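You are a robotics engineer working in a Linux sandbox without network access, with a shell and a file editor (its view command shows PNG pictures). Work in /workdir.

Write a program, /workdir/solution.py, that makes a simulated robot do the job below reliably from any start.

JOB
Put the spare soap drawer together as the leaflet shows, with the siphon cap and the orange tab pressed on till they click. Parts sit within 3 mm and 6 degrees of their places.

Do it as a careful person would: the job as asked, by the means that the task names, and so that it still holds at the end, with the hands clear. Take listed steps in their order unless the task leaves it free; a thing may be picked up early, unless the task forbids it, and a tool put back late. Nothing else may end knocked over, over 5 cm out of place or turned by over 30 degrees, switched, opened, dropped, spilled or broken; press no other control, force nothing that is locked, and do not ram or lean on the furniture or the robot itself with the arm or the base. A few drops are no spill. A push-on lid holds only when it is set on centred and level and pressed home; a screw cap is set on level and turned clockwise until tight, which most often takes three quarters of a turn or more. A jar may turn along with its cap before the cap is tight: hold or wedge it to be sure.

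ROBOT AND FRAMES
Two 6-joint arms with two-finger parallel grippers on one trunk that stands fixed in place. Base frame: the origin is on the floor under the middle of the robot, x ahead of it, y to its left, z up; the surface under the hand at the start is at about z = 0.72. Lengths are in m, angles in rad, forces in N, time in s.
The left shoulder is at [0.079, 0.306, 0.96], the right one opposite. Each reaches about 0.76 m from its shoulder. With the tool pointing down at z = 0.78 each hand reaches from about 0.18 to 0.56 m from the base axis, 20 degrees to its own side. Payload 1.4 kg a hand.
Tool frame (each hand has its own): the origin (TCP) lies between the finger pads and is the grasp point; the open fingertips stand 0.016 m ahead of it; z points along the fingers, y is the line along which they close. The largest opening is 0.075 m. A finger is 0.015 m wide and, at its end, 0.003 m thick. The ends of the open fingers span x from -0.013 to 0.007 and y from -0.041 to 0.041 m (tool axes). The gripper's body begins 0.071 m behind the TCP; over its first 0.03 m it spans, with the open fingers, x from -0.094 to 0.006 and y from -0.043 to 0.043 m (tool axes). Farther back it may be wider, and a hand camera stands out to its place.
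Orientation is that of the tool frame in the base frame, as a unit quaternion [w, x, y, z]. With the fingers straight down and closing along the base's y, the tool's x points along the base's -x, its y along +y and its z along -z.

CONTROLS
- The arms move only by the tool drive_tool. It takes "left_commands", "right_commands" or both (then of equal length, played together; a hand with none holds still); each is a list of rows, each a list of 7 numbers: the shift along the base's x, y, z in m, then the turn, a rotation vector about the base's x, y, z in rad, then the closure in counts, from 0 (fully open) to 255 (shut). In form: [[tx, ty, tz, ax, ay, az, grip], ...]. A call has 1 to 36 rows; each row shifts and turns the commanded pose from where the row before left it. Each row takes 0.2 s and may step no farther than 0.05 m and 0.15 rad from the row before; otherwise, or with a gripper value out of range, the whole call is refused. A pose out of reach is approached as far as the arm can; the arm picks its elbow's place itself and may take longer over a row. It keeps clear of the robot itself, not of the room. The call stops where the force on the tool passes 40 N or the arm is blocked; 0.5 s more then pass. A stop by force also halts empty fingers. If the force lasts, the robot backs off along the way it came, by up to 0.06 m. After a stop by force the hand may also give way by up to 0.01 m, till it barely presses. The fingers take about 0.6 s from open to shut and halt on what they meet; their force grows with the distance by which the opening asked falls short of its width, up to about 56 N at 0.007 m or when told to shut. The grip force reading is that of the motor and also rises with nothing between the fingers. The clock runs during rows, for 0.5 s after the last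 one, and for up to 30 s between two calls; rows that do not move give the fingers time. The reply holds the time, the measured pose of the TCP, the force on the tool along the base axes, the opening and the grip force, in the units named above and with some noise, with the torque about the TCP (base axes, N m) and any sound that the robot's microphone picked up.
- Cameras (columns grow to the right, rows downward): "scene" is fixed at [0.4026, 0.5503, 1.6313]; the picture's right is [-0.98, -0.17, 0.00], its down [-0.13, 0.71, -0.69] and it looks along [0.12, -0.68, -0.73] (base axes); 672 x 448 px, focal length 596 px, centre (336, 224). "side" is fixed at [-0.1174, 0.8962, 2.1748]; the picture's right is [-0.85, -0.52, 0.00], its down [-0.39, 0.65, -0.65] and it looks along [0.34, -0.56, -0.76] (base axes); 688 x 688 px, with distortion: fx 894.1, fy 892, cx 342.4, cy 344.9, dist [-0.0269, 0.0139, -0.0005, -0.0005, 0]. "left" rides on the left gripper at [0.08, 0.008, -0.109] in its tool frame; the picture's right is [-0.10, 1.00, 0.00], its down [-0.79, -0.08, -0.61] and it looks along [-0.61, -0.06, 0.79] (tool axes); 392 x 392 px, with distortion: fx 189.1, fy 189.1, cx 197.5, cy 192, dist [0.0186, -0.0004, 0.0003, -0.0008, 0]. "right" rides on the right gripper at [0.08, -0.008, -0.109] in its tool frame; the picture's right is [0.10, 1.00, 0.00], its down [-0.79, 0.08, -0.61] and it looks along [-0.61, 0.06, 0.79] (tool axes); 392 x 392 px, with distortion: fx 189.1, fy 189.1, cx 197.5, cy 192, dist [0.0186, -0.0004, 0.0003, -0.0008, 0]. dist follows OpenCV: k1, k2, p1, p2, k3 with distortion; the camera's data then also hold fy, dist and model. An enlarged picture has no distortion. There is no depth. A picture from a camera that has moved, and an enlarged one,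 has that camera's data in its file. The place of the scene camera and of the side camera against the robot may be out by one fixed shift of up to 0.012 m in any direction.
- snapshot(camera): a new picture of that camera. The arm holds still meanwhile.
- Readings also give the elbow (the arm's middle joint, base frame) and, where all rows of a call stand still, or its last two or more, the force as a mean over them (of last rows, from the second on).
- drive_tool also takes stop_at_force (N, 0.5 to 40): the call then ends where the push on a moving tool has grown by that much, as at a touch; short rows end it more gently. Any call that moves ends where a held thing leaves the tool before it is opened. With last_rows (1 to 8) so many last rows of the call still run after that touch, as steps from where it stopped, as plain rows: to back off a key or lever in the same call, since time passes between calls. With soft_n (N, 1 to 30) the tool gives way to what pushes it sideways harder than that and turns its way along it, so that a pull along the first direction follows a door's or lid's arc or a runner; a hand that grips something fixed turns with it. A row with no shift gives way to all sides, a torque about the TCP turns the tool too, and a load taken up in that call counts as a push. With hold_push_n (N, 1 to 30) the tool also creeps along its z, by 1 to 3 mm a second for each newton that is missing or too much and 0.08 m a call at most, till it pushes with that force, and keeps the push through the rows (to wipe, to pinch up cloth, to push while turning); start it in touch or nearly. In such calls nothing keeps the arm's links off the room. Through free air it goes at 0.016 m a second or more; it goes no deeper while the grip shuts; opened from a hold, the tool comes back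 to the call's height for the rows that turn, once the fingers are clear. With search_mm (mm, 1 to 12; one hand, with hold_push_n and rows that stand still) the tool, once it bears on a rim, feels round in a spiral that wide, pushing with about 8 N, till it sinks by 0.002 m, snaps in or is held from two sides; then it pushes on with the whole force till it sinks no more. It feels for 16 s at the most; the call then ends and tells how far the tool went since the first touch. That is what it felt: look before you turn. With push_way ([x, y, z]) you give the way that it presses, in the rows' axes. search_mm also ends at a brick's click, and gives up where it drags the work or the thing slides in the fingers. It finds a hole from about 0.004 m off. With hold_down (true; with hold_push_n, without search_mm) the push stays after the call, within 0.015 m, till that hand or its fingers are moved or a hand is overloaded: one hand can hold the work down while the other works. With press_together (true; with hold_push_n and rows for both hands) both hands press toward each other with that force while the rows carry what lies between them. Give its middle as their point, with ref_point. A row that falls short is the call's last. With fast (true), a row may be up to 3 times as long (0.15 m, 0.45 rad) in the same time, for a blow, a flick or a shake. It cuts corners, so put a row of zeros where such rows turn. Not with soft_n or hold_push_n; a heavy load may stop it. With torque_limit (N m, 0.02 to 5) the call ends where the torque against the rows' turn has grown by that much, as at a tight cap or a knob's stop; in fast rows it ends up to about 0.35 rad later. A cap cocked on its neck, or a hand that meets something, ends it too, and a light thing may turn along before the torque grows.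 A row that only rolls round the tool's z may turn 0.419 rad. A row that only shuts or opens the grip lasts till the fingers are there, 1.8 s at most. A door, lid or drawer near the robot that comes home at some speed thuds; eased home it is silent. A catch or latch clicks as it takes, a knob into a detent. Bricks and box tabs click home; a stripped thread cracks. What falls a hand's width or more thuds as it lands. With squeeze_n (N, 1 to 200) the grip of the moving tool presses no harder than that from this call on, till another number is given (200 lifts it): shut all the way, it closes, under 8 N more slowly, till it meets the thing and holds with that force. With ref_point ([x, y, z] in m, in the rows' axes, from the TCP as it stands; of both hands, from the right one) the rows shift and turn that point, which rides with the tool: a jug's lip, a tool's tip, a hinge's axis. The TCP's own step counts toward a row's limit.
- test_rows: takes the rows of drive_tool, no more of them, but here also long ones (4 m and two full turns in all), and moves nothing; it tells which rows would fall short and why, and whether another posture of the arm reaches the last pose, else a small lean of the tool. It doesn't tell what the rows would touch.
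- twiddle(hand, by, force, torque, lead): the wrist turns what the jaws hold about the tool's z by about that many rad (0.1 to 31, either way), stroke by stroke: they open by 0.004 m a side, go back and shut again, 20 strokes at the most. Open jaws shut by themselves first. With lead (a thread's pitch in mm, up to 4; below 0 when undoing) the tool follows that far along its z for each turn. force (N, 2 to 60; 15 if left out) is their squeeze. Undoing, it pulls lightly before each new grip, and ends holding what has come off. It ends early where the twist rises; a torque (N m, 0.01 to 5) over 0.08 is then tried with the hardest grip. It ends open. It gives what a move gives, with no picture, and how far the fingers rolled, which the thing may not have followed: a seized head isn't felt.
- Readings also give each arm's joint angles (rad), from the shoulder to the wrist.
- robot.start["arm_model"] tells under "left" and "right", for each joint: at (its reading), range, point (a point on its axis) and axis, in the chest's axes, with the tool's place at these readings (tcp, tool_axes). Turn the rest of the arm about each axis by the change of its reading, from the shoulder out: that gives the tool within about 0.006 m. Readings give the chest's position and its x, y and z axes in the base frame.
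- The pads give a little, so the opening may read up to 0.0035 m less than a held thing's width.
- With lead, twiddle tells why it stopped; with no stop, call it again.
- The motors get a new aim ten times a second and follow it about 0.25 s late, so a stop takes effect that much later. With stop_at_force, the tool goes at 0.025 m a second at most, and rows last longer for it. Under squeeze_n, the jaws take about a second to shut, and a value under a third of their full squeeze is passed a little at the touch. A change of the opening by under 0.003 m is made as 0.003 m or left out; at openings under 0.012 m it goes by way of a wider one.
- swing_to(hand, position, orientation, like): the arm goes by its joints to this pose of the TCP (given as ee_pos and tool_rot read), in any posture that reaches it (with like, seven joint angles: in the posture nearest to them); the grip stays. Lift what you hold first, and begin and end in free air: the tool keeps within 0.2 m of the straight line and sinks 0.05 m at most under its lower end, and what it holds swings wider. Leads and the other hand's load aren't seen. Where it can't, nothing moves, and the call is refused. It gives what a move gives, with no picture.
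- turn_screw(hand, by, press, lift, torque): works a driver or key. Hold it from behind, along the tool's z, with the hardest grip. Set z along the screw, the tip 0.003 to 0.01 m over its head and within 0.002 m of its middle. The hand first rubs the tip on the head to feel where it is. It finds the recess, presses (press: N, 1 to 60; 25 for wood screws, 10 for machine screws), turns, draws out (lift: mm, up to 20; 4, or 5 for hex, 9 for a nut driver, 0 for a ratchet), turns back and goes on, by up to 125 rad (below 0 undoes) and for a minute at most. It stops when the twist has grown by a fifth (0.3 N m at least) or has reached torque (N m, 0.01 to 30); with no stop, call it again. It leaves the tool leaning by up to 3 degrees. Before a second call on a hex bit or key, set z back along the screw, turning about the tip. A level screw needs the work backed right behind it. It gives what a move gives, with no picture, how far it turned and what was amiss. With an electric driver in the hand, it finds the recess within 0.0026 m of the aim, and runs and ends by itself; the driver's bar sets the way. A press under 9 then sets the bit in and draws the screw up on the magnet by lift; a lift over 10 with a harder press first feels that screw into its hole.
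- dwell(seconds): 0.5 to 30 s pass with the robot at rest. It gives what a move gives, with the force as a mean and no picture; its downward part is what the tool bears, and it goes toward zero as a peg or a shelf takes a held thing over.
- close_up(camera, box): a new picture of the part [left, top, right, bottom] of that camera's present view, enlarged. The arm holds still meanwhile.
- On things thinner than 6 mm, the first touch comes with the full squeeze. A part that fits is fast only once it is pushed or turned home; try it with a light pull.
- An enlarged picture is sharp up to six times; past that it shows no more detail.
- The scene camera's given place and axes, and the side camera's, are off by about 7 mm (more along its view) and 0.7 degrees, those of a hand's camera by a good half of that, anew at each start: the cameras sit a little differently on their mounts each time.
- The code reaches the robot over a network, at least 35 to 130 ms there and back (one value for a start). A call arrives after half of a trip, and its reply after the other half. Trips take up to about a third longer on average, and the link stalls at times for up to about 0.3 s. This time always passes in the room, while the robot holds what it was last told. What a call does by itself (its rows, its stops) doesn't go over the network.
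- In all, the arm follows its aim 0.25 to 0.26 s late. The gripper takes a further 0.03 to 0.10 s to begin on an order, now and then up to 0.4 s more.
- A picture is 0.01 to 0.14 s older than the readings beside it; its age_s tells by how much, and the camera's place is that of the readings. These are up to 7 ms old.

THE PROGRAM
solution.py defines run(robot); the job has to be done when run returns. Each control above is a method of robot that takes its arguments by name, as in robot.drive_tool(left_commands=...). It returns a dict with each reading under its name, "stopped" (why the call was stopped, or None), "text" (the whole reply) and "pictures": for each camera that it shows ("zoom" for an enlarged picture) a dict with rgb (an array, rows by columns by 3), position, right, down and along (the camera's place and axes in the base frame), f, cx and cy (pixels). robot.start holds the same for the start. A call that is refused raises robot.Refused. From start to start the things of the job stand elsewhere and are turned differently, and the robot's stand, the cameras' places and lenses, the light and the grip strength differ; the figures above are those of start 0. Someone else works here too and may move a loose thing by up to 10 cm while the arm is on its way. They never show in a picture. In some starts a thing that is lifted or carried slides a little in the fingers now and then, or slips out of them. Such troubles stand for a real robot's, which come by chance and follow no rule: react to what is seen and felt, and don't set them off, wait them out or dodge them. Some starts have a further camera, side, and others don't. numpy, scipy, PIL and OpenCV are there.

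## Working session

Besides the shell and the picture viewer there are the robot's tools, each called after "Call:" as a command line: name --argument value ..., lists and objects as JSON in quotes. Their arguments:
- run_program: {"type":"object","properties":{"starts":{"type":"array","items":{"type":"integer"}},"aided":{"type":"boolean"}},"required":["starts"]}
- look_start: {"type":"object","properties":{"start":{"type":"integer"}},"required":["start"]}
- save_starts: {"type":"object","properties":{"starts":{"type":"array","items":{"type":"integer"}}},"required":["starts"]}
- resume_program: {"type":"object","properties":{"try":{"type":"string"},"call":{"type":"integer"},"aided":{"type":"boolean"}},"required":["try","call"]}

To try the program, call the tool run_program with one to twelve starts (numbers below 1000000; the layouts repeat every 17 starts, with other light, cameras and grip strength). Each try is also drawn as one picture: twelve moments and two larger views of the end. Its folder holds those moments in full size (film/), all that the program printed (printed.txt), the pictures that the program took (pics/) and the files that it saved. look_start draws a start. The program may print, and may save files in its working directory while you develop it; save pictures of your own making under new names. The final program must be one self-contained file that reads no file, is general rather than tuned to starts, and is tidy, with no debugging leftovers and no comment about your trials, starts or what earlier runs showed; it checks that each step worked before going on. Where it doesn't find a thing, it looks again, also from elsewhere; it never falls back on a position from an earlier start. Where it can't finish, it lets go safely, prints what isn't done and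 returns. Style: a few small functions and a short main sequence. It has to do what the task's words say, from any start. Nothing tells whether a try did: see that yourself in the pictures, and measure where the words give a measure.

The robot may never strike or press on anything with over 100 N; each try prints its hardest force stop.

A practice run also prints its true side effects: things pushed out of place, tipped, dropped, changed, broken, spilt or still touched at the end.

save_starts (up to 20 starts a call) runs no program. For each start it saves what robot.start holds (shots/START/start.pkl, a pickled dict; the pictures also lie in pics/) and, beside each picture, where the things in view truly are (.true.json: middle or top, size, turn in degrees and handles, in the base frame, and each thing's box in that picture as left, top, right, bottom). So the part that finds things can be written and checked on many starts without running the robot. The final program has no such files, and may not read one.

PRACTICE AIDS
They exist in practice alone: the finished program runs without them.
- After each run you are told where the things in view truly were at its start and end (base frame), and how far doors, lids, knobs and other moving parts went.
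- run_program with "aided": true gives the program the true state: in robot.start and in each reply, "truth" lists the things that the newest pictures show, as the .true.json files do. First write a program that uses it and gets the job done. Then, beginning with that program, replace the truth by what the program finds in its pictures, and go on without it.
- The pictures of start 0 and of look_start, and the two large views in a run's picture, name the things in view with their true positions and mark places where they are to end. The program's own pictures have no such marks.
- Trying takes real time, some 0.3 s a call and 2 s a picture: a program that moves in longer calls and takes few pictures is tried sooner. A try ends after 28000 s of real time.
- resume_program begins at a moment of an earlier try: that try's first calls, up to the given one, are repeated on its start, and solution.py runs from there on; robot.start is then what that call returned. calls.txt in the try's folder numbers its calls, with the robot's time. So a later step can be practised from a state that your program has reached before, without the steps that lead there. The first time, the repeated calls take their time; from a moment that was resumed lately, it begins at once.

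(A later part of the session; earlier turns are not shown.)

```bash
cd /workdir && cat src/9_work.py
```

```text
# ---------------------------------------------------------------- measuring

GRIP_FORCE = 30
SLIDING, SEATED = (3, 0.5, 3, 0.02, 0.15, 0.02), (2, 2, 5, 0.05, 0.05, 0.05)
STANDING, ON_THE_BOARD = (4, 4, 4, 0.008, 0.008, 0.05), (5, 5, 0.3, 0.003, 0.003, 0.05)
STEADY, KINEMATICS = (1, 1, 1, 0.01, 0.01, 0.01), (0.7, 0.7, 0.7, 0.002, 0.002, 0.002)


def anchored(cell, view, spread):
    """The view with its camera where the drawer body in its picture says it is."""
    pose = cell.poses[BODY]
    seen = fit(BODY.shape, pose, [view], 1.5, spread)
    if seen.score < 0.75:
        guesses = along_sight(view, BODY.shape, pose, (-6, 0, 6), (-2, 0, 2))
        seen = max(seen, search(BODY.shape, guesses, [view], 12, spread, way="round", tries=3), key=evidence)
    return View(view.picture, pose @ inv(seen.pose) @ view.pose, view.screens) if evidence(seen) > 30 else view


def track_body(cell, views):
    """Brings the pose of the loose drawer body up to date; a part that has entered it goes along."""
    pose = cell.poses[BODY]
    level = shift(*pose[:2, 3]) @ turn(Z, np.arctan2(pose[1, 0], pose[0, 0]))
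    seen = fit(BODY.shape, level, views, 1.5, ON_THE_BOARD)
    if seen.score < 0.75:
        seen = max(seen, search(BODY.shape, level @ turn(Z, np.arange(-6, 7, 2) * DEG), views, 15, ON_THE_BOARD),
                   key=evidence)
    if seen.score > 0.6 and evidence(seen) > 60:
        for part in [part for part in cell.poses if part is BODY or has_entered(cell, part)]:
            cell.poses[part] = seen.pose @ inv(pose) @ cell.poses[part]


def fixed_views(cell, shape, pose):
    """Close-ups of the drawer body and a shape at it from the fixed cameras, tied to the body anew."""
    focus = np.vstack([surround(shape, pose, 20), surround(BODY.shape, cell.poses[BODY], 0)])
    shares = {camera: cell.sees(camera, BODY.shape, cell.poses[BODY]) for camera in cell.cameras}
    views = [cell.look(camera, focus) for camera in sorted(shares, key=shares.get, reverse=True)
             if cell.sees(camera, shape, pose) > 0.15 or shares[camera] == max(0.25, *shares.values())]
    if views:
        track_body(cell, views)
    return [anchored(cell, view, STEADY) for view in views if share_seen(view, shape, pose) > 0.15]


def measure_load(cell, arm):
    """Finds how the part sits in the fingers, also after it slid or swung in them; gives the view of it."""
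    shape = arm.part.shape
    view = cell.look(arm.name, surround(shape, arm.tool() @ arm.held, 20))
    tool, pads, pose = arm.tool(), arm.tool() @ PADS, arm.tool() @ arm.held
    if share_seen(View(view.picture, view.pose, cell.things()), shape, pose) < 0.5:
        return view
    sightings = [Sighting(view, shape, pose, [1])]
    seen = adjust(sightings, pads, np.zeros((1, 6)), SLIDING, 1.5)
    if seen.score < 0.8:
        coarse = view.scaled(0.9 / view.zoom_at(pads[:3, 3]))
        trials = [slide(coarse, shape, twisted(pads, [0, 0, 0, 0, swing * DEG, 0]) @ pose, 15, "round")
                  for swing in range(-42, 43, 3)]
        starts = [gap(np.eye(4), inv(pads) @ trial @ inv(pose) @ pads) for _, trial in ranked(trials)[:6]]
        seen = max(seen, *(adjust(sightings, pads, start[None], SLIDING, 2.5) for start in starts), key=evidence)
    if seen.score < 0.45:
        raise Trouble(f"the {arm.part.name} is not to be seen in the hand")
    arm.held = inv(tool) @ twisted(pads, seen.pose[0]) @ pose
    return view


def locate(cell, arm, shape, held, close_up):
    """Finds from all cameras at once where the hand is over the drawer body, and how the shape sits in it."""
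    tool, pads, pose = arm.tool(), arm.tool() @ PADS, arm.tool() @ held
    whole, fixed = cell.look(arm.name), fixed_views(cell, shape, pose)
    body = cell.poses[BODY]
    scenery = [(BODY.shape, body)] + [(part.shape, body @ lie) for part, lie in cell.done.items() if part is CUP]
    sightings = ([Sighting(view, *thing, [-1, 0]) for view in (whole, close_up) for thing in scenery]
                 + [Sighting(close_up, shape, pose, [0, 1])] + [Sighting(view, shape, pose, [1, 1]) for view in fixed])
    motions = [np.eye(4), anchored(cell, whole, AS_SEEN).pose @ inv(whole.pose)]
    if fixed:
        motions.append(search(shape, [pose], fixed, 10, STEADY, "across").pose @ inv(pose))
    starts = [np.array([gap(np.eye(4), inv(pads) @ motion @ pads), np.zeros(6)]) for motion in motions]
    seen = max((adjust(sightings, pads, start, (KINEMATICS, STEADY), 1.2) for start in starts), key=evidence)
    if seen.score < 0.5:
        raise Trouble(f"the {arm.name} hand is not to be made out over the drawer body")
    arm.learn(twisted(pads, seen.pose[0]) @ tool)
    return inv(tool) @ twisted(pads, seen.pose[1]) @ pose


def misfit(cell, part):
    """The twist from the part's place to where it is, about its middle."""
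    middle = shift(*part.shape.middle)
    twists = gap(cell.goal(part) @ part.symmetries @ middle, cell.poses[part] @ middle)
    return twists[norm(twists[:, 3:], axis=1).argmin()]


# ---------------------------------------------------------------- handling

def sight(cell, arm, part, pose, radius):
    """The part's pose as the hand sees it, if it sees enough of it."""
    if cell.sees(arm.name, part.shape, pose) < 0.3:
        return pose
    view = cell.look(arm.name, surround(part.shape, pose, radius + 5))
    seen = search(part.shape, [spun(part.shape, pose, a * DEG) for a in (-4, 0, 4)], [view], radius,
                  STANDING, "across")
    miss = gap(pose, seen.pose)
    if seen.score < 0.5 or norm(miss[:3]) > radius + 6 or norm(miss[3:]) > 15 * DEG:
        del cell.poses[part]
        raise Trouble(f"the {part.name} is not where it was")
    return seen.pose


def approach(cell, arm, tool):
    """Brings the hand to above a pose and makes sure that everything is still where it was."""
    cell.travel(arm, tool)
    if audit(cell):
        raise Trouble("something was moved meanwhile")


def backed_off(tool, distance):
    """The tool pose drawn off a grasp: straight up, or along the finger pads if these are not upright."""
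    across, along = tool[:3, 1], tool[:3, 2]
    return shift(*distance * unit(Z - across[2] * across - abs(across[2]) * along)) @ tool


def grasp_pose(step, pose):
    """The tool pose for the planned grasp, turned about the pads as little as it takes to be within reach."""
    swing, swivel = DEG * np.mgrid[-8:9, -8:9].reshape(2, -1)
    tools = swivelled(pose @ step.grasp @ PADS @ turn(Y, swing) @ inv(PADS), step.skew + swivel)
    costs = np.where(step.arm.room(tools) > 0.04, np.hypot(swing, swivel), np.inf)
    if costs.min() == np.inf:
        raise Trouble(f"the {step.part.name} is out of reach that way")
    return tools[costs.argmin()]


def straddle(cell, step):
    """Brings the open fingers round the part by sight; gives the twist from the pads to where they should be."""
    arm, part = step.arm, step.part
    pose = sight(cell, arm, part, cell.poses[part], 12)
    arm.glide(shift(z=5) @ backed_off(grasp_pose(step, pose), 25))
    pose = sight(cell, arm, part, pose, 10)
    for attempt in range(4):
        tool = grasp_pose(step, pose)
        arm.glide(backed_off(tool, 7), 5)
        arm.glide(tool, 2, free=False)
        arm.sink_to(tool[2, 3], 1.5)
        pose = sight(cell, arm, part, pose, 4)
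        miss = gap(PADS, inv(arm.tool()) @ pose @ step.grasp @ PADS)
        if (abs(miss[:3]) < np.array([2, 3, 1.5]) * (1 + attempt / 3)).all():
            return miss
        if attempt and norm(miss[:3]) > 12:
            break
    raise Trouble(f"the fingers do not get round the {part.name}")


def take(cell, step):
    """Takes hold of a part as planned."""
    arm, part = step.arm, step.part
    tool = swivelled(cell.poses[part] @ step.grasp, step.skew)
    approach(cell, arm, backed_off(tool, 15))
    arm.grip(step.width + JAW_ROOM)
    cell.failed_grasps.append(tool)
    miss = straddle(cell, step)
    del cell.poses[part]
    arm.grip(0, GRIP_FORCE)
    if abs(arm.opening + 1 - step.width) > 3:
        arm.grip(step.width + JAW_ROOM)
        arm.glide(backed_off(arm.tool(), 25), 4)
        raise Trouble(f"the fingers did not close on the {part.name} as planned")
    cell.failed_grasps.pop()
    arm.part, arm.width = part, step.width
    arm.held = nudged(PADS, miss * [1, 0, 1, 0, 1, 0]) @ inv(step.grasp @ PADS)


def let_go(cell, arm):
    """Opens the fingers as far as there is room and draws them off."""
    terrain, tool, part = cell.terrain(), arm.tool(), arm.part
    openings = [round(min(75, arm.width + room)) for room in (18, 14, 10, RELEASE_ROOM)]
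    rooms = [terrain.clearance(tool[None], hand_hull(opening, arm.side), 2)[0] for opening in openings]
    cell.poses[part], arm.part = tool @ arm.held, None
    arm.grip(openings[np.argmax(np.minimum(rooms, 0))])
    arm.glide(backed_off(arm.tool(), 35), 4)


def set_down(cell, arm, wish):
    """Stands the held part on the board, at the wished pose or as much like it as the grip allows."""
    part, grasp = arm.part, inv(arm.held)
    spots = np.concatenate([wish[None], free_spots(cell, part, part.rests, 400)])
    costs = reach_costs(arm, cell.terrain(), spots @ grasp, arm.width + RELEASE_ROOM, 25, slack=3)
    costs += 4 * spot_costs(cell, part, spots) + 30 * (1 - spots[:, 2, :3] @ wish[2, :3])
    if costs.min() == np.inf:
        raise Trouble(f"there is no room to set the {part.name} down")
    spot = spots[0 if costs[0] < np.inf else costs.argmin()]
    approach(cell, arm, spot @ grasp)
    with suppress(Trouble):
        measure_load(cell, arm)
    tool = spot @ inv(arm.held)
    arm.glide(shift(z=10) @ tool, 5)
    arm.glide(tool, 2, free=False)
    arm.sink_to(tool[2, 3] - 4, 1.0)
    let_go(cell, arm)
    cell.poses[part] = spot
    cell.poses[part] = sight(cell, arm, part, spot, 10)


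def outset(cell, arm):
    """From where the held part enters to where it is lined up: higher and nearer if it hangs beside the body."""
    return shift(*unit((arm.base - cell.goal(arm.part))[:2, 3]) * arm.part.apron / 6, arm.part.apron)


def way_in(cell, arm, headings, slack):
    """The best of these headings for the held part as it sits in the fingers, and its fall; None if none will do."""
    grasp = Grasps(inv(arm.held)[None], np.array([arm.width]), 0)
    (cost,), (heading,), (fall,) = seat_costs(cell, arm, arm.part, grasp, headings, slack)
    return (heading, fall) if cost < np.inf else (None, None)


def start_in(arm, tool):
    """Lowers the lined-up part a little past where it enters, with a wiggle if it catches."""
    if arm.part.apron:
        arm.sink_to(tool[2, 3] + arm.part.apron - 8, 2)
        arm.glide(shift(z=4) @ tool, 3, free=False, chosen=PLANAR)
    bottom = tool[2, 3] - min(9, arm.part.rise + 1)
    arm.sink_to(bottom, 2)
    if arm.tool()[2, 3] > bottom + 3:
        arm.bear(3, arm.held, wiggle=1)


def enter(cell, arm, heading):
    """Lines the held part up over its place and starts it in, until pictures show that it has entered."""
    part, tries, dither = arm.part, 0, np.zeros(2)
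    for attempt in range(20):
        close_up = measure_load(cell, arm)
        arm.held = locate(cell, arm, part.shape, arm.held, close_up)
        entry = cell.goal(part) @ shift(*dither, part.rise) @ heading
        tool, height = entry @ inv(arm.held), gap(entry, arm.tool() @ arm.held)[2]
        if height < -min(5.5, 0.55 * part.rise):
            return
        if way_in(cell, arm, heading[None], 3.5)[0] is None:
            raise Trouble(f"the {part.name} has swung in the fingers")
        target, above = arm.solve(outset(cell, arm) @ tool), height - part.apron
        slopes, tolerance = arm.slopes(target, arm.held) * part.levers[:, None], 0.7 + 0.05 * attempt
        if -1 < above < 9 and arm.drop_miss(target, slopes) < 1.4 * tolerance:
            start_in(arm, tool)
            tries, dither = tries + 1, min(1.5, 0.5 * tries) * cell.rng.uniform(-1, 1, 2)
        else:
            if not -1 < above < 15:
                arm.glide(shift(z=12) @ arm.tool(target), 4, free=above > 0)
            arm.line_up(target, slopes, 4.5, tolerance)
    raise Trouble(f"the {part.name} does not go in")


def seat(cell, arm, heading, fall):
    """Carries the held part to its place, lowers it as far as the fingers have room, and lets go."""
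    part = arm.part
    cell.travel(arm, outset(cell, arm) @ cell.goal(part) @ shift(z=part.rise) @ heading @ inv(arm.held))
    cell.brought.add(part)
    enter(cell, arm, heading)
    fall = way_in(cell, arm, heading[None], 3)[1] or fall
    tool = cell.goal(part) @ shift(z=fall) @ heading @ inv(arm.held)
    for _ in range(3):
        if arm.tool()[2, 3] > tool[2, 3] + 2 + 2 * part.clicks:
            arm.glide(tool, 3, free=False)
        if arm.tool()[2, 3] > tool[2, 3] + 4 + 2 * part.clicks:
            arm.bear(3, arm.held, wiggle=1)
    let_go(cell, arm)
    check_seat(cell, arm, part)


def check_seat(cell, arm, part, least_score=0.5):
    """Finds where a part has come to rest, between where it was left and its place."""
    fixed = fixed_views(cell, part.shape, cell.goal(part))
    left_at, down = cell.poses[part], misfit(cell, part)[:3]
    starts = [shift(*-share * down) @ left_at for share in np.linspace(0, 1, 2 + int(abs(down[2]) / 3))]
    whole = anchored(cell, cell.look(arm.name), AS_SEEN)
    close_up = cell.look(arm.name, np.vstack([surround(part.shape, start, 15) for start in starts]))
    views = [View(close_up.picture, whole.pose, close_up.screens), *fixed]
    seen = max((fit(part.shape, start, views, 2, SEATED) for start in starts), key=evidence)
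    if seen.score < least_score:
        del cell.poses[part]
        raise Trouble(f"the {part.name} is not to be seen at its place")
    cell.poses[part] = seen.pose


def deliver(cell, arm, spot):
    """Takes the held part to its place or, if a spot is given or the grip does not suit, to the board."""
    arm.glide(shift(z=25) @ arm.tool(), 4, free=False)
    measure_load(cell, arm)
    heading, fall = way_in(cell, arm, arm.part.symmetries, 3)
    if spot is None and heading is not None:
        seat(cell, arm, heading, fall)
    else:
        set_down(cell, arm, arm.tool() @ arm.held if spot is None else spot)


def drag(cell, arm, end):
    """Lifts the front of the drawer body over the low stops that it stands between, and slides it to a pose."""
    tipped = twisted(shift(y=95), [0, 0, 0, -4 * DEG, 0, 0]) @ inv(arm.held)
    first, last = arm.tool() @ arm.held @ tipped, shift(y=3, z=4) @ end @ tipped
    try:
        arm.glide(first, 2, free=False)
        arm.sink_to(first[2, 3], 1.5)
        arm.glide(last, 3, free=False)
        arm.glide(shift(*gap(arm.tool(), last)[:2].clip(-12, 12)) @ last, 3, free=False)
        arm.glide(shift(y=3) @ end @ inv(arm.held), 2, free=False)
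    finally:
        let_go(cell, arm)
    find(cell, BODY)


def carry_out(cell, step):
    take(cell, step)
    (drag if step.part is BODY else deliver)(cell, step.arm, step.spot)


def press(cell, part):
    """Bears on the part's top with shut fingers, harder and harder until it clicks or is down."""
    arm, touch, tip = plan_press(cell, part)
    cell.travel(arm, cell.poses[part] @ touch)
    arm.grip(0, GRIP_FORCE)
    arm.glide(shift(z=14) @ cell.poses[part] @ touch, 5)
    shape = fingers(round(arm.opening))
    fingers_at = locate(cell, arm, shape, np.eye(4), cell.look(arm.name, surround(shape, arm.tool(), 20)))
    tool = cell.poses[part] @ touch @ inv(fingers_at)
    target = arm.solve(tool)
    arm.line_up(target, arm.slopes(target, tip) * np.c_[[1, 1, 1, 3, 3, 3]], 4, 1.0)
    arm.sink_to(tool[2, 3] - 4, 1.0)
    heard = arm.clicks
    for force in (6, 12, 18, 23, 27, 30) if part.clicks else (4,):
        if arm.clicks == heard:
            arm.bear(force, tip, wiggle=not part.clicks)
    arm.glide(shift(z=35) @ tool, 4)
    check_seat(cell, arm, part)


# ---------------------------------------------------------------- the job

def is_home(cell, part):
    miss = misfit(cell, part)
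    return norm(miss[:3]) < 2.3 and norm(miss[3:5]) < 4.5 * DEG


def has_entered(cell, part):
    miss = misfit(cell, part)
    return norm(miss[:2]) < 4 and miss[2] < part.rise - 1.5 and norm(miss[3:]) < 14 * DEG


def empty_hands(cell):
    for arm in cell.arms:
        if arm.part:
            set_down(cell, arm, arm.tool() @ arm.held)


def advance(cell, part):
    """Takes the next step with a part, whatever state it is in."""
    empty_hands(cell)
    audit(cell)
    if has_entered(cell, part):
        return press(cell, part)
    if part.turns != 2 and part not in cell.known_heading:
        check_heading(cell, part)
    carry_out(cell, plan_pull(cell, part) or plan_clearing(cell, part) or plan_step(cell, part))


def install(cell, part):
    """Works on a part until it is seen at its place and, if it is one that clicks, has been heard to."""
    heard, troubles, times_home = cell.clicks(), [], 0
    for _ in range(20):
        try:
            advance(cell, part)
        except Trouble as trouble:
            troubles.append(str(trouble))
            if troubles.count(str(trouble)) > (1 if "found" in str(trouble) else 3):
                raise
            print(f"Trying again: {trouble}.")
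            cell.known_heading.discard(part)
            continue
        times_home = (times_home + 1) * is_home(cell, part)
        silent = part.clicks and cell.clicks() == heard
        if times_home > 3 * silent:
            if silent:
                print(f"The {part.name} is pressed down, but no click was heard.")
            cell.done[part] = inv(cell.poses[BODY]) @ cell.poses.pop(part)
            return
    raise Trouble(f"the {part.name} could not be put in its place")


def run(robot):
    cell = Cell(robot)
    try:
        for arm in cell.arms:
            arm.go(PARKED)
        find_body(cell)
        for arm in cell.arms:
            calibrate(cell, arm)
        for part in PARTS:
            install(cell, part)
    except Trouble as trouble:
        print(f"Stopped: {trouble}. Not done:", ", ".join(p.name for p in PARTS if p not in cell.done))
        with suppress(Trouble):
            empty_hands(cell)
    for arm in cell.arms:
        with suppress(Trouble):
            cell.park(arm)
```

```bash
cd /workdir && cat src/5_arm.py src/6_world.py
```

```text
# ---------------------------------------------------------------- arms

LOW = np.array([-2.5, -1.5, 0.42, -1.535, -1.535, -2.059])
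HIGH = np.array([2.5, 2.0, 3.0, 1.535, 1.535, 2.059])
UPPER_ARM, FOREARM, ELBOW_KINK = 264.0, np.hypot(245, 60), np.arctan2(60, 245)
WRIST_TO_TOOL = shift(-44, 0, -166.3) @ np.diag([-1.0, 1, -1, 1])

LINKS = [Shape([block(76, 84, -50, 305)]), Shape([box(-40, 285, -44, 44, 10, 100)]),
         Shape([box(-38, 98, -38, 38, -112, 20)]),
         Shape([box(-97, 7, -44, 44, -101, -55), block(70, 70, -166, -101, x=-44), box(0, 70, -11, 11, -126, -112)]),
         Shape([block(24, 24, -24, -2)])]
HAND_SPINE = [(0, 0, 0), (80, 0, -110), (-44, 0, -166), (-44, 0, -240)]
HAND_FLANKS = [(x, y, -60) for x in (0, -88) for y in (-55, 55)]


def link_poses(joints):
    """Upper arm, forearm, wrist and tool in the frame of the shoulder's upright axis."""
    q = np.moveaxis(joints, -1, 0)
    upper = turn(Z, q[0]) @ shift(20) @ turn(Y, q[1])
    fore = upper @ shift(z=UPPER_ARM) @ turn(Y, q[2] - np.pi / 2)
    wrist = fore @ shift(245, 0, 60) @ turn(Y, q[3] - np.pi / 2)
    return upper, fore, wrist, wrist @ shift(z=-74) @ turn(X, q[4]) @ turn(Z, q[5]) @ WRIST_TO_TOOL


def forward(joints):
    return link_poses(joints)[3]


def inverse(poses):
    """Joint angles for tool poses in the shoulder frame; out of reach, the arm comes out straight."""
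    wrist = poses @ inv(WRIST_TO_TOOL)
    x, y, z = np.moveaxis(wrist[..., :3, 3], -1, 0)
    swing = np.arctan2(y, x)
    cos, sin = np.cos(swing)[..., None], np.sin(swing)[..., None]
    ahead = cos * wrist[..., 0, :] + sin * wrist[..., 1, :]
    left = cos * wrist[..., 1, :] - sin * wrist[..., 0, :]
    pitch = np.arctan2(ahead[..., 2], wrist[..., 2, 2])
    out, up = np.hypot(x, y) - 20 + 74 * np.sin(pitch), z + 74 * np.cos(pitch)
    bend = np.arccos(((out ** 2 + up ** 2 - UPPER_ARM ** 2 - FOREARM ** 2)
                      / (2 * UPPER_ARM * FOREARM)).clip(-1, 1))
    lean = np.arctan2(out, up) - np.arctan2(FOREARM * np.sin(bend), UPPER_ARM + FOREARM * np.cos(bend))
    elbow = bend + ELBOW_KINK
    return np.stack([swing, lean, elbow, (pitch - lean - elbow) % (2 * np.pi) - np.pi,
                     np.arcsin((-left[..., 2]).clip(-1, 1)), np.arctan2(left[..., 0], left[..., 1])], -1)


def jacobian(joints):
    return gap(forward(joints), forward(joints + 1e-4 * np.eye(6))).T / 1e-4


def camera_mount(side):
    return frame((80, 8 * side, -110), (-0.0967 * side, 0.9953, 0), (-0.7867, -0.0764 * side, -0.6126),
                 (-0.6097, -0.0598 * side, 0.7904))


@lru_cache(64)
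def hand_hull(opening, side):
    """Points on the outside of the hand in the tool frame; all but the fingers have a margin."""
    points = []
    for z in (15.2, 12, 8.5, 5, 1, -5, -12, -21, -30, -40, -48, -55, -68):
        x0, x1, inner, outer = (np.interp(z, FINGER[:, 0], column) for column in FINGER.T[1:])
        across = np.linspace(x0, x1, 2 + int((x1 - x0) / (5 if z > 15 else 16)))
        points += [(x, way * (opening / 2 + y), z) for x in across for y in (inner + 1, outer) for way in (-1, 1)]
    points += [(x, y, z) for x in (-99, -45, 11) for y in np.linspace(-47, 47, 9) for z in (-65, -84)]
    points += [(-44 + 34 * np.cos(a), 34 * np.sin(a), z) for a in np.arange(8) * np.pi / 4 for z in (-120, -190)]
    points += [(x + 5, 0.1 * side * x + y, -107) for x in range(0, 80, 10) for y in (-6, 6)]
    cube = np.array([(x, y, z) for x in (-13, 0, 13) for y in (-13, 0, 13) for z in (-25, -12, 1)])
    return np.vstack([points, moved(camera_mount(side), cube)])


def eased(start, end, pace=0.1):
    """Steps from start to end that begin and finish gently and are at most `pace` long."""
    count = int(1.5 * np.abs(end - start).max() / pace) + 2
    return start + np.multiply.outer((1 - np.cos(np.arange(1, count + 1) * np.pi / count)) / 2, end - start)


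SHOULDER = np.eye(6)[1]
PARKED = np.array([0.0, -0.5, 2.15, 1.25, 0.0, 0.0])
STIFFNESS = 1000 * np.array([80, 80, 80, 10, 10, 10])
LEADS = DEG * np.array([[0.45, 0.7, 0.7, 0.45, 0.65, 0.55], [-0.45, -0.8, -0.6, -0.75, -0.65, -0.6]])
STRETCHED_LEADS = DEG * np.outer([0.35, -1.7], SHOULDER)
SAME_WAY_GAIN, OTHER_WAY_GAIN = np.array([[0.45, 0.33, 0.33, 0.33, 0.2, 0.2], [0.1, 0.12, 0.12, 0.12, 0.05, 0.05]])
PLANAR = np.array([0, 1, 1, 1, 0, 0], bool)
RUN_UP = DEG * np.array([0.8, 2.0, 1.2, -1.5, 1.5, 1.5])
SCATTER = DEG * np.array([0.04, 0, 0, 0, 0.1, 0.1])
SIDEWAYS_SETS = np.array([(a, 0, 0, 0, b, c) for a, b, c in np.ndindex(2, 2, 2)], bool)
WIGGLE, WIGGLE_RATES = DEG * np.array([0.7, 0, 0, 1.4, 1.3, 1.8]), np.array([0.45, 0, 0, 0.7, 0.45, 0.9])
MODEL_SPREAD = np.r_[15, 15, 8, 0.01, 0.01, 0.03, [0.04] * 6, 3, 3, 3]


class Arm:
    """One arm: its calibrated kinematics and a servo that makes up for the joints' friction."""

    def __init__(self, robot, name):
        self.robot, self.name, self.side = robot, name, 1 if name == "left" else -1
        self.shoulder = shift(60, 300 * self.side, 960)
        self.mount = camera_mount(self.side)
        self.leads, self.closure, self.clicks, self.sightings = LEADS, 0, 0, []
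        self.part = self.held = self.width = None
        self.read(robot.start)
        self.aim = self.joints
        self.stand_at(np.eye(4))

    def stand_at(self, origin):
        self.base = self.nominal_base = origin @ self.shoulder
        self.offsets, self.flange = np.zeros(6), np.eye(4)

    def tool(self, joints=None):
        return self.base @ forward((self.joints if joints is None else joints) + self.offsets) @ self.flange

    def camera(self):
        return self.tool() @ self.mount

    def links(self):
        poses = [*(self.base @ np.array(link_poses(self.joints + self.offsets)[:3])), self.tool()]
        return [*zip(LINKS, [*poses, self.camera()]), (fingers(round(self.opening)), self.tool())]

    def hull(self):
        """Points on the outside of the hand and of what it holds, in the tool frame."""
        load = [moved(self.held, self.part.shape.points[::4])] if self.part else []
        return np.vstack([hand_hull(round(self.opening), self.side)] + load)

    def solve(self, poses):
        return inverse(inv(self.base) @ poses @ inv(self.flange)) - self.offsets

    def leeway(self, poses):
        """How far each joint would stay from its limits."""
        joints = self.solve(poses)
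        return np.minimum(joints - LOW + self.offsets.clip(None, 0), HIGH - joints - self.offsets.clip(0))

    def room(self, poses):
        return self.leeway(poses).min(-1)

    def keeps_off_robot(self, poses):
        """Whether the hand would stay clear of the trunk, of the parked other arm and of the stand's edge."""
        hand = moved(self.shoulder @ inv(self.base) @ poses, HAND_SPINE + HAND_FLANKS)
        spine = hand[..., :len(HAND_SPINE), None, :2]
        apart = (norm(spine - [(0, 0), (200, -300 * self.side)], axis=-1) > [230, 215]) & (spine[..., 0] > 150)
        return apart.all((-1, -2)) & (norm((hand[..., ::2] - [165, 835]).clip(0), axis=-1) > 42).all(-1)

    def strain(self, poses, least=0.06):
        """A cost that grows towards the joints' limits; infinite just before them and near the robot itself."""
        leeway = self.leeway(poses)
        able = leeway.min(-1) > least
        able[able] = self.keeps_off_robot(poses[able])
        return np.where(able, (0.45 - leeway).clip(0) ** 2 @ [8, 8, 14, 8, 8, 8], np.inf)

    def slopes(self, joints, held=np.eye(4)):
        """How a frame that rides with the tool moves with each joint."""
        return gap(self.tool(joints) @ held, self.tool(joints + 1e-4 * np.eye(6)) @ held).T / 1e-4

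    def learn(self, tool):
        """Refits the kinematics to all poses in which the tool was seen, exactly for this last one."""
        self.sightings.append((self.joints, tool))
        joints, tools = map(np.array, zip(*self.sightings))
        alike = np.exp(-(norm(joints[:, None] - joints, axis=2) / 0.15) ** 2).sum(1, keepdims=True)

        def misses(model):
            model = model * MODEL_SPREAD
            self.base, self.offsets = nudged(self.nominal_base, model[:6]), model[6:12]
            self.flange = shift(*model[12:])
            errors = gap(self.tool(joints), tools) / np.repeat([1.5, 0.005], 3) / np.sqrt(alike)
            return np.r_[errors.ravel(), model / MODEL_SPREAD]
        misses(least_squares(misses, np.zeros(15), loss="soft_l1", f_scale=2).x)
        self.flange = self.flange @ inv(self.tool()) @ tool

    def read(self, reply):
        angles = np.delete(reply[self.name + "_joint angles"], 2) - [0, 0, 0, 0, np.pi / 2, 0]
        rounded = angles * [-self.side, 1, 1, 1, self.side, self.side]
        miss = 1000 * np.array(reply[self.name + "_ee_pos"]) - (self.shoulder @ forward(rounded))[:3, 3]
        self.joints = rounded + np.linalg.pinv(jacobian(rounded)[:3], 0.1) @ miss
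        self.opening = 1000 * reply[self.name + "_grip_width"]

    def catch_up(self, picture):
        """Reads the joints anew if the hand's picture was not taken where they were last read."""
        camera = self.shoulder @ forward(self.joints) @ camera_mount(self.side)
        if norm(gap(camera, reported_pose(picture))[:3]) > 2.5:
            self.read(self.robot.dwell(seconds=0.5))

    def friction(self, joints):
        """How far the middle of each joint's dead band lies off the joint, and that band's half width."""
        forth, back = self.leads + STRETCHED_LEADS * (norm(link_poses(joints)[2][:2, 3]) / 500) ** 2
        return (forth + back) / 2, (forth - back).clip(0.3 * DEG) / 2

    def rest_aim(self):
        return self.joints + self.friction(self.joints)[0]

    def drive(self, rows, **options):
        reply = self.robot.drive_tool(**{self.name + "_commands": [[*row, self.closure] for row in rows]}, **options)
        self.read(reply)
        self.clicks += "click" in reply["text"] or "snap" in reply["text"]
        return reply

    def play(self, aims, **options):
        """Leads the motors' aim through these joint angles."""
        poses, rows = forward(np.vstack([self.aim, aims])), []
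        for step in gap(poses[:-1], poses[1:]):
            count = int(max(norm(step[:3]) / 49, norm(step[3:]) / 0.149)) + 1
            rows += [(step * np.repeat([0.001, 1], 3) / count).tolist()] * count
        for first in range(0, len(rows), 36):
            reply = self.drive(rows[first:first + 36], **options)
            if self.part and self.opening < self.width / 2 - 1:
                self.aim, self.part = self.joints, None
                raise Trouble("the part slipped out of the fingers")
            if reply["stopped"]:
                self.aim = self.joints
                raise Stopped(f"the {self.name} arm met something")
            if "would meet" in reply["text"]:
                self.drive([[0.015, 0.015 * self.side, 0.03, 0, 0, 0]])
                self.aim = self.rest_aim()
                raise Trouble(f"the {self.name} arm came too near the robot itself")
        self.aim = self.rest_aim() if "out of reach" in reply["text"] else aims[-1]

    def follow(self, *stretches, free=True):
        """Leads each joint by its dead band and relaxes at the end; learns from moves in free air."""
        path = np.vstack([self.joints, *stretches])
        moving = np.ptp(path, axis=0) > 0.05 * DEG
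        ways = np.sign(np.diff(path, axis=0))
        for k in range(1, len(ways)):
            ways[k] = np.where(ways[k] == 0, ways[k - 1], ways[k])
        sag, band = self.friction(path[-1])
        aims = path[1:] + ways * band
        self.play(np.where(moving, sag + [*aims, aims[-1], aims[-1], path[-1]], self.aim))
        short = (path[-1] - self.joints) * moving * free
        if abs(short).max() > 4 * DEG:
            self.aim = self.rest_aim()
        else:
            gains = np.where([ways[-1] > 0, ways[-1] < 0], SAME_WAY_GAIN, OTHER_WAY_GAIN)
            self.leads = (self.leads + gains * short.clip(-1.5 * DEG, 1.5 * DEG)).clip(-3 * DEG, 3 * DEG)

    def go(self, joints, pace=0.1):
        self.follow(eased(self.joints, joints, pace))

    def glide(self, pose, pace=8.0, free=True, chosen=True):
        """Moves the tool along a straight line, as far as the chosen joints allow."""
        start = self.tool()
        twists = eased(np.zeros(6), gap(start, pose) * np.repeat([1, 200], 3), pace) / np.repeat([1, 200], 3)
        path = self.solve(np.array([nudged(start, twist) for twist in twists]))
        self.follow(np.where(chosen, path.clip(LOW + 0.02, HIGH - 0.02), self.joints), free=free)

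    def grip(self, opening, force=200):
        self.closure = int(round(255 * (1 - min(opening, 75) / 75)))
        self.play([self.aim] * 4, squeeze_n=force)

    def raised(self, joints, height):
        """The joints with the shoulder alone leant back till the tool is so much higher."""
        return joints + SHOULDER * height / self.slopes(joints)[2, 1]

    def run_in(self, target, chosen):
        """Brings the chosen joints to the target, always from the same side and at the same pace."""
        end, run = np.where(chosen, target, self.joints), RUN_UP * chosen
        self.follow(eased(self.joints, end - run), eased(end - run, end, 0.012))

    def steer(self, target, slopes, tolerance):
        """Trims the joints that act sideways till they would put the held frame right."""
        for _ in range(10):
            miss = slopes @ ((target - self.joints) * ~PLANAR)
            steps = np.array([np.linalg.pinv(slopes * chosen) @ miss for chosen in SIDEWAYS_SETS])
            left = norm(miss - steps @ slopes.T, axis=1)
            best = np.argmin(left ** 2 + SIDEWAYS_SETS @ (SCATTER * norm(slopes, axis=0)) ** 2)
            if left[0] < tolerance or best == 0:
                break
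            self.run_in(self.joints + steps[best], SIDEWAYS_SETS[best])

    def drop_miss(self, target, slopes):
        """How far off the held frame would land if the shoulder alone brought it down."""
        miss = slopes @ (target - self.joints)
        return norm(miss - slopes[:, 1] * miss[2] / slopes[2, 1])

    def line_up(self, target, slopes, height, tolerance):
        """Comes down to `height` above the target until the shoulder alone would land well on it."""
        for attempt in range(10):
            allowed = tolerance * (1 + attempt / 6)
            if norm(slopes @ ((target - self.joints) * ~PLANAR)) > 0.8 * allowed:
                self.sink_to(self.tool(target)[2, 3] + height + 15, 8)
                self.steer(target, slopes, 0.6 * allowed)
            self.run_in(self.raised(target, height), PLANAR)
            if self.drop_miss(target, slopes) < allowed:
                break

    def sink_to(self, height, tolerance):
        """Brings the tool to a height by the shoulder alone, leaning a little on whatever is in the way."""
        lead = 0
        for _ in range(3):
            short = height - self.tool()[2, 3]
            if abs(short) > tolerance:
                lead = lead if lead * short > 0 else 0
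                self.follow(eased(self.joints, self.raised(self.joints, short + lead), 0.008), free=short > 0)
                lead += 0.6 * np.clip(height - self.tool()[2, 3], -4, 4)

    def bearing(self, force, held):
        """The aim at which the arm presses `held` down with this force where it stands."""
        sag, band = self.friction(self.joints)
        leads = -force * self.slopes(self.joints, held)[2] / STIFFNESS
        return self.joints + sag + leads + band * np.tanh(leads / band)

    def bear(self, force, held, wiggle=0.0):
        """Presses `held` down where it stands, wiggling if asked, and relaxes."""
        aim, light = self.bearing(force, held), self.bearing(min(force, 6), held)
        rocking = wiggle * WIGGLE * np.sin(np.outer(np.arange(28 if wiggle else 5), WIGGLE_RATES))
        with suppress(Stopped):
            self.play([*eased(self.aim, aim, 0.05), *(aim + rocking), *eased(aim, light)])
        self.play(eased(self.aim, self.rest_aim(), 0.08))
# ---------------------------------------------------------------- the work place

TABLE, BOARD = box(-700, 700, -265, 400, -150, -9), block(840, 340, -9, 0, y=-60)
WALL = box(550, 700, -750, 400, 0, 900)
LEAFLET = [box(-330, 330, 135 + 10 * step, 400, 0, 34 * (step + 1)) for step in range(8)]
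ANY_LOOSE_PART = box(-460, 500, -270, 135, 0, 63)
TRUNK = [box(-300, 175, -450, 450, 0, 850), box(-300, 90, -110, 110, 0, 1600)]


class Terrain:
    """A height map of everything that the hands have to stay above."""

    CORNER, CELLS = np.array([-700, -750]), (1100, 1400)

    def __init__(self, groups):
        self.heights, self.grown = np.full(self.CELLS, -150, np.float32), {}
        for solids, pose in groups:
            for solid in solids:
                self.raise_to(moved(pose, solid.corners))

    def raise_to(self, corners):
        cells = np.round(corners[:, :2] - self.CORNER).astype(np.int32)
        low, high = cells.min(0).clip(0), cells.max(0).clip(0) + 1
        patch = self.heights[low[1]:high[1], low[0]:high[0]]
        if patch.size:
            mask = cv2.fillConvexPoly(np.zeros(patch.shape, np.uint8), cv2.convexHull(cells - low), 1) > 0
            patch[mask] = np.maximum(patch[mask], corners[:, 2].max())

    def under(self, points, margin):
        """The greatest height within a margin round each point."""
        if margin not in self.grown:
            form = cv2.getStructuringElement(cv2.MORPH_ELLIPSE if margin < 9 else cv2.MORPH_RECT, (2 * margin + 1,) * 2)
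            self.grown[margin] = cv2.dilate(self.heights, form)
        cells = (points[..., :2] - self.CORNER + 0.5).astype(int).clip(0, np.array(self.CELLS[::-1]) - 1)
        return self.grown[margin][cells[..., 1], cells[..., 0]]

    def clearance(self, poses, points, margin=20):
        """For each pose, how far the lowest of the points stays above the terrain."""
        chunks = (moved(poses[k:k + 500], points) for k in range(0, len(poses) + 1, 500))
        return np.concatenate([(spots[..., 2] - self.under(spots, margin)).min(-1) for spots in chunks])

    def buries(self, points):
        return np.mean(points[:, 2] < self.under(points, 0)) > 0.15

    def bears(self, points):
        """Whether a thing with these points on it would lie on the terrain, neither in it nor over it."""
        return not self.buries(points + 4 * Z) and (points[:, 2] - self.under(points, 5)).min() < 8

    def hides(self, point, eyes):
        sights = point + np.multiply.outer(np.arange(6, 120, 4), unit(eyes - point))
        return (sights[..., 2] < self.under(sights, 1)).any(0)

    def tightness(self, poses, points, slack):
        """A cost for how near the points come to the terrain, from above and from the side."""
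        room = self.clearance(poses, points, 0)
        costs = np.where(room > 1.2 - slack, 3 / room.clip(1.2, 8) ** 1.5, np.inf)
        near = np.flatnonzero(costs < np.inf)
        for margin, cost in ((7, 0.5), (3, 2), (2, 2), (1, 2)):
            near = near[self.clearance(poses[near], points, margin) < -slack]
            costs[near] += cost
        return costs


class Cell:
    """The robot with its cameras, the poses of loose things, and those of fitted parts on the drawer body."""

    def __init__(self, robot):
        self.robot, self.rng = robot, np.random.default_rng(0)
        self.arms = [Arm(robot, name) for name in ("left", "right")]
        self.cameras = {name: reported_pose(picture) for name, picture in robot.start["pictures"].items()
                        if name in ("scene", "side")}
        self.origin, self.poses = np.eye(4), {}
        self.done, self.known_heading, self.brought, self.failed_grasps = {}, set(), set(), []

    def things(self, *without):
        fitted = {part: self.poses[BODY] @ pose for part, pose in self.done.items() if BODY in self.poses}
        parts = [(part.shape, pose) for part, pose in {**self.poses, **fitted}.items() if part not in without]
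        return [(FIXTURES, np.eye(4))] + parts

    def terrain(self, *without, extra=()):
        things = [(shape.solids, pose) for shape, pose in self.things(*without)]
        room = [TABLE, BOARD, WALL, *LEAFLET, *extra]
        return Terrain([(room, np.eye(4)), (TRUNK, self.origin)] + things)

    def airspace(self):
        """A terrain for long moves: a load is carried low, empty hands stay above wherever parts may be."""
        return self.terrain(extra=[] if any(arm.part for arm in self.arms) else [ANY_LOOSE_PART])

    def goal(self, part):
        return self.poses[BODY] @ self.done.get(part.base, np.eye(4)) @ part.place

    def clicks(self):
        return sum(arm.clicks for arm in self.arms)

    def camera_pose(self, camera):
        return self.cameras[camera] if camera in self.cameras else self.arms[camera == "right"].camera()

    def view(self, camera, picture):
        loads = [(arm.part.shape, arm.tool() @ arm.held) for arm in self.arms if arm.part]
        links = [link for arm in self.arms for link in arm.links()]
        return View(picture, self.camera_pose(camera), self.things() + loads + links)

    def shoot(self, camera, focus=None):
        """A new picture, enlarged round the points in `focus` if there are any."""
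        if focus is None:
            reply = self.robot.snapshot(camera=camera)
        else:
            whole = View(self.robot.start["pictures"][camera], self.camera_pose(camera))
            pixels = whole.project(focus).clip(0, whole.size)
            half = whole.size / 2 * (np.ptp(pixels, axis=0) / whole.size).max().clip(1 / 6, 1)
            middle = ((pixels.min(0) + pixels.max(0)) / 2).clip(half, whole.size - half)
            corners = np.r_[middle - half, middle + half].round().astype(int).tolist()
            reply = self.robot.close_up(camera=camera, box=corners)
        picture = reply["pictures"][camera if focus is None else "zoom"]
        if camera not in self.cameras:
            self.arms[camera == "right"].catch_up(picture)
        return picture

    def look(self, camera, focus=None):
        return self.view(camera, self.shoot(camera, focus))

    def sees(self, camera, shape, pose):
        """The share of the shape that nothing known hides from the camera."""
        return share_seen(self.view(camera, self.robot.start["pictures"][camera]), shape, pose)

    def travel(self, arm, pose):
        """Parks the other arm; takes the tool straight up and over everything, to above the pose."""
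        self.park(self.arms[arm.side > 0])
        self.cross(arm, pose)

    def park(self, arm):
        if abs(arm.joints - PARKED).max() > 0.15:
            self.cross(arm, arm.tool(PARKED))

    def cross(self, arm, pose):
        terrain, hull = self.airspace(), arm.hull()
        start = lifted(arm, terrain, hull, arm.tool())
        if start[2, 3] > arm.tool()[2, 3] + 5:
            arm.glide(start, 12)
        path = eased(arm.joints, arm.solve(lifted(arm, terrain, hull, pose)).clip(LOW, HIGH))
        leans = np.arange(0, 0.6, 0.03)
        room = terrain.clearance(arm.tool(path[:, None] - np.outer(leans, SHOULDER)).reshape(-1, 4, 4), hull)
        needed = leans[room.reshape(len(path), -1).clip(None, 25).argmax(1)]
        arch = (needed - 0.03 * abs(np.subtract.outer(*[np.arange(len(path))] * 2))).max(1)
        high = path - np.outer(arch, SHOULDER)
        arm.follow(eased(arm.joints, high[0]), high, eased(high[-1], path[-1], 0.04))


def lifted(arm, terrain, hull, tool):
    """The pose raised till the hull is above the terrain, as far as the arm can do that."""
    steps = shift(z=np.arange(0, 130, 5.0)) @ tool
    steps = steps[:1 + np.cumprod(arm.room(steps[1:]) > 0.02).sum()]
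    return steps[terrain.clearance(steps, hull).clip(None, 18).argmax()]


def share_seen(view, shape, pose):
    return view.clear(moved(pose, shape.outline(moved(inv(pose), view.pose[:3, 3]), 3)[0]), shape).mean()


def surround(shape, pose, margin):
    """Corners of a box round the shape, with a margin."""
    low, high = shape.corners.min(0) - margin, shape.corners.max(0) + margin
    return moved(pose, box(*np.c_[low, high].ravel()).corners)


# ---------------------------------------------------------------- getting one's bearings

FREE = (20, 20, 20, 0.1, 0.1, 0.3)


def find_body(cell):
    """Makes the drawer body the world frame and ties the fixed cameras to it."""
    found = None
    for camera in cell.cameras:
        view = View(cell.shoot(camera), cell.cameras[camera])
        spots = [found] if found is not None else [shift(x, y, BOARD_TOP) @ turn(Z, -90 * DEG)
                                                   for x in (520, 680) for y in (-240, -80, 80, 240)]
        guesses = [spot @ turn(Z, angle) for spot in spots for angle in np.arange(-32, 33, 4) * DEG]
        rough = search(BODY.shape, guesses, [view], 100, FREE)
        close = View(cell.shoot(camera, surround(BODY.shape, rough.pose, 15)), cell.cameras[camera])
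        seen = refine(BODY.shape, rough.pose, [close], FREE)
        if seen.score > 0.55:
            found = seen.pose if found is None else found
        cell.cameras[camera] = inv(seen.pose) @ cell.cameras[camera] if seen.score > 0.55 else None
    if found is None:
        raise Trouble("the drawer body is not to be seen")
    cell.cameras = {camera: pose for camera, pose in cell.cameras.items() if pose is not None}
    cell.origin = inv(shift(*found[:2, 3], BOARD_TOP) @ turn(Z, np.arctan2(found[1, 0], found[0, 0])))
    cell.poses[BODY] = np.eye(4)
    for arm in cell.arms:
        arm.stand_at(cell.origin)


def viewpoints(cell, arm, point, distances):
    """Tool poses from which the hand camera has the point in its free upper half, sight lines and costs."""
    heading, lean, roll, distance = cell.rng.uniform(
        [-np.pi, 0, -np.pi, distances[0]], [np.pi, 62 * DEG, np.pi, distances[1]], (12000, 4)).T
    sights = shift(*point) @ turn(Z, heading) @ turn(X, np.pi - lean) @ turn(Z, roll) @ shift(z=-distance)
    tools = sights @ turn(X, -22 * DEG) @ inv(arm.mount)
    costs = arm.strain(tools)
    good = np.flatnonzero(costs < 0.6)
    good = good[cell.airspace().clearance(tools[good], arm.hull()) > 35]
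    return tools[good], sights[good, :3, 2], costs[good]


def calibrate_mount(cell, arm):
    """Finds how the camera sits on the hand from where its fingers show."""
    shape = fingers(round(arm.opening))
    view = View(cell.shoot(arm.name, surround(shape, arm.tool() @ shift(z=10), -5)), arm.mount)
    guesses = along_sight(view, shape, np.eye(4), range(-18, 19, 2))
    seen = search(shape, guesses, [view], 12, (8, 8, 8, 0.01, 0.01, 0.01), tries=8)
    if seen.score > 0.66:
        arm.mount = inv(seen.pose) @ arm.mount
    return seen.score > 0.66


def take_bearings(cell, arm):
    """Corrects the arm's kinematics by how the drawer body lies in a picture from its hand."""
    pose = cell.poses[BODY]
    view = cell.look(arm.name, surround(BODY.shape, pose, 25 if arm.sightings else 50))
    guesses = along_sight(view, BODY.shape, pose, range(-30, 31, 10), range(-8, 9, 2))
    seen = search(BODY.shape, guesses, [view], 70, FREE, way="round", tries=5)
    if seen.score > 0.7 and seen.count > 300:
        arm.learn(pose @ inv(seen.pose) @ arm.tool())


def calibrate(cell, arm):
    """Looks at the drawer body from postures as unlike as possible."""
    visited, mounted = [np.array([0, 0, 3, 0, 0, 0])], False
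    for _ in range(12):
        tools, sights, costs = viewpoints(cell, arm, BODY.shape.middle, (280, 400))
        joints = arm.solve(tools)
        novelty = norm((joints[:, None] - visited) * [3, 2, 1.5, 1.5, 1.5, 0.7], axis=2).min(1)
        best = np.argmin(costs + 3 * sights[:, 2] - novelty * (1 if arm.sightings else 0.2))
        visited.append(joints[best])
        cell.travel(arm, tools[best])
        mounted = mounted or calibrate_mount(cell, arm)
        if mounted:
            take_bearings(cell, arm)
        if len(arm.sightings) >= 5:
            return
    raise Trouble(f"the {arm.name} hand's camera does not make out the drawer body")
```

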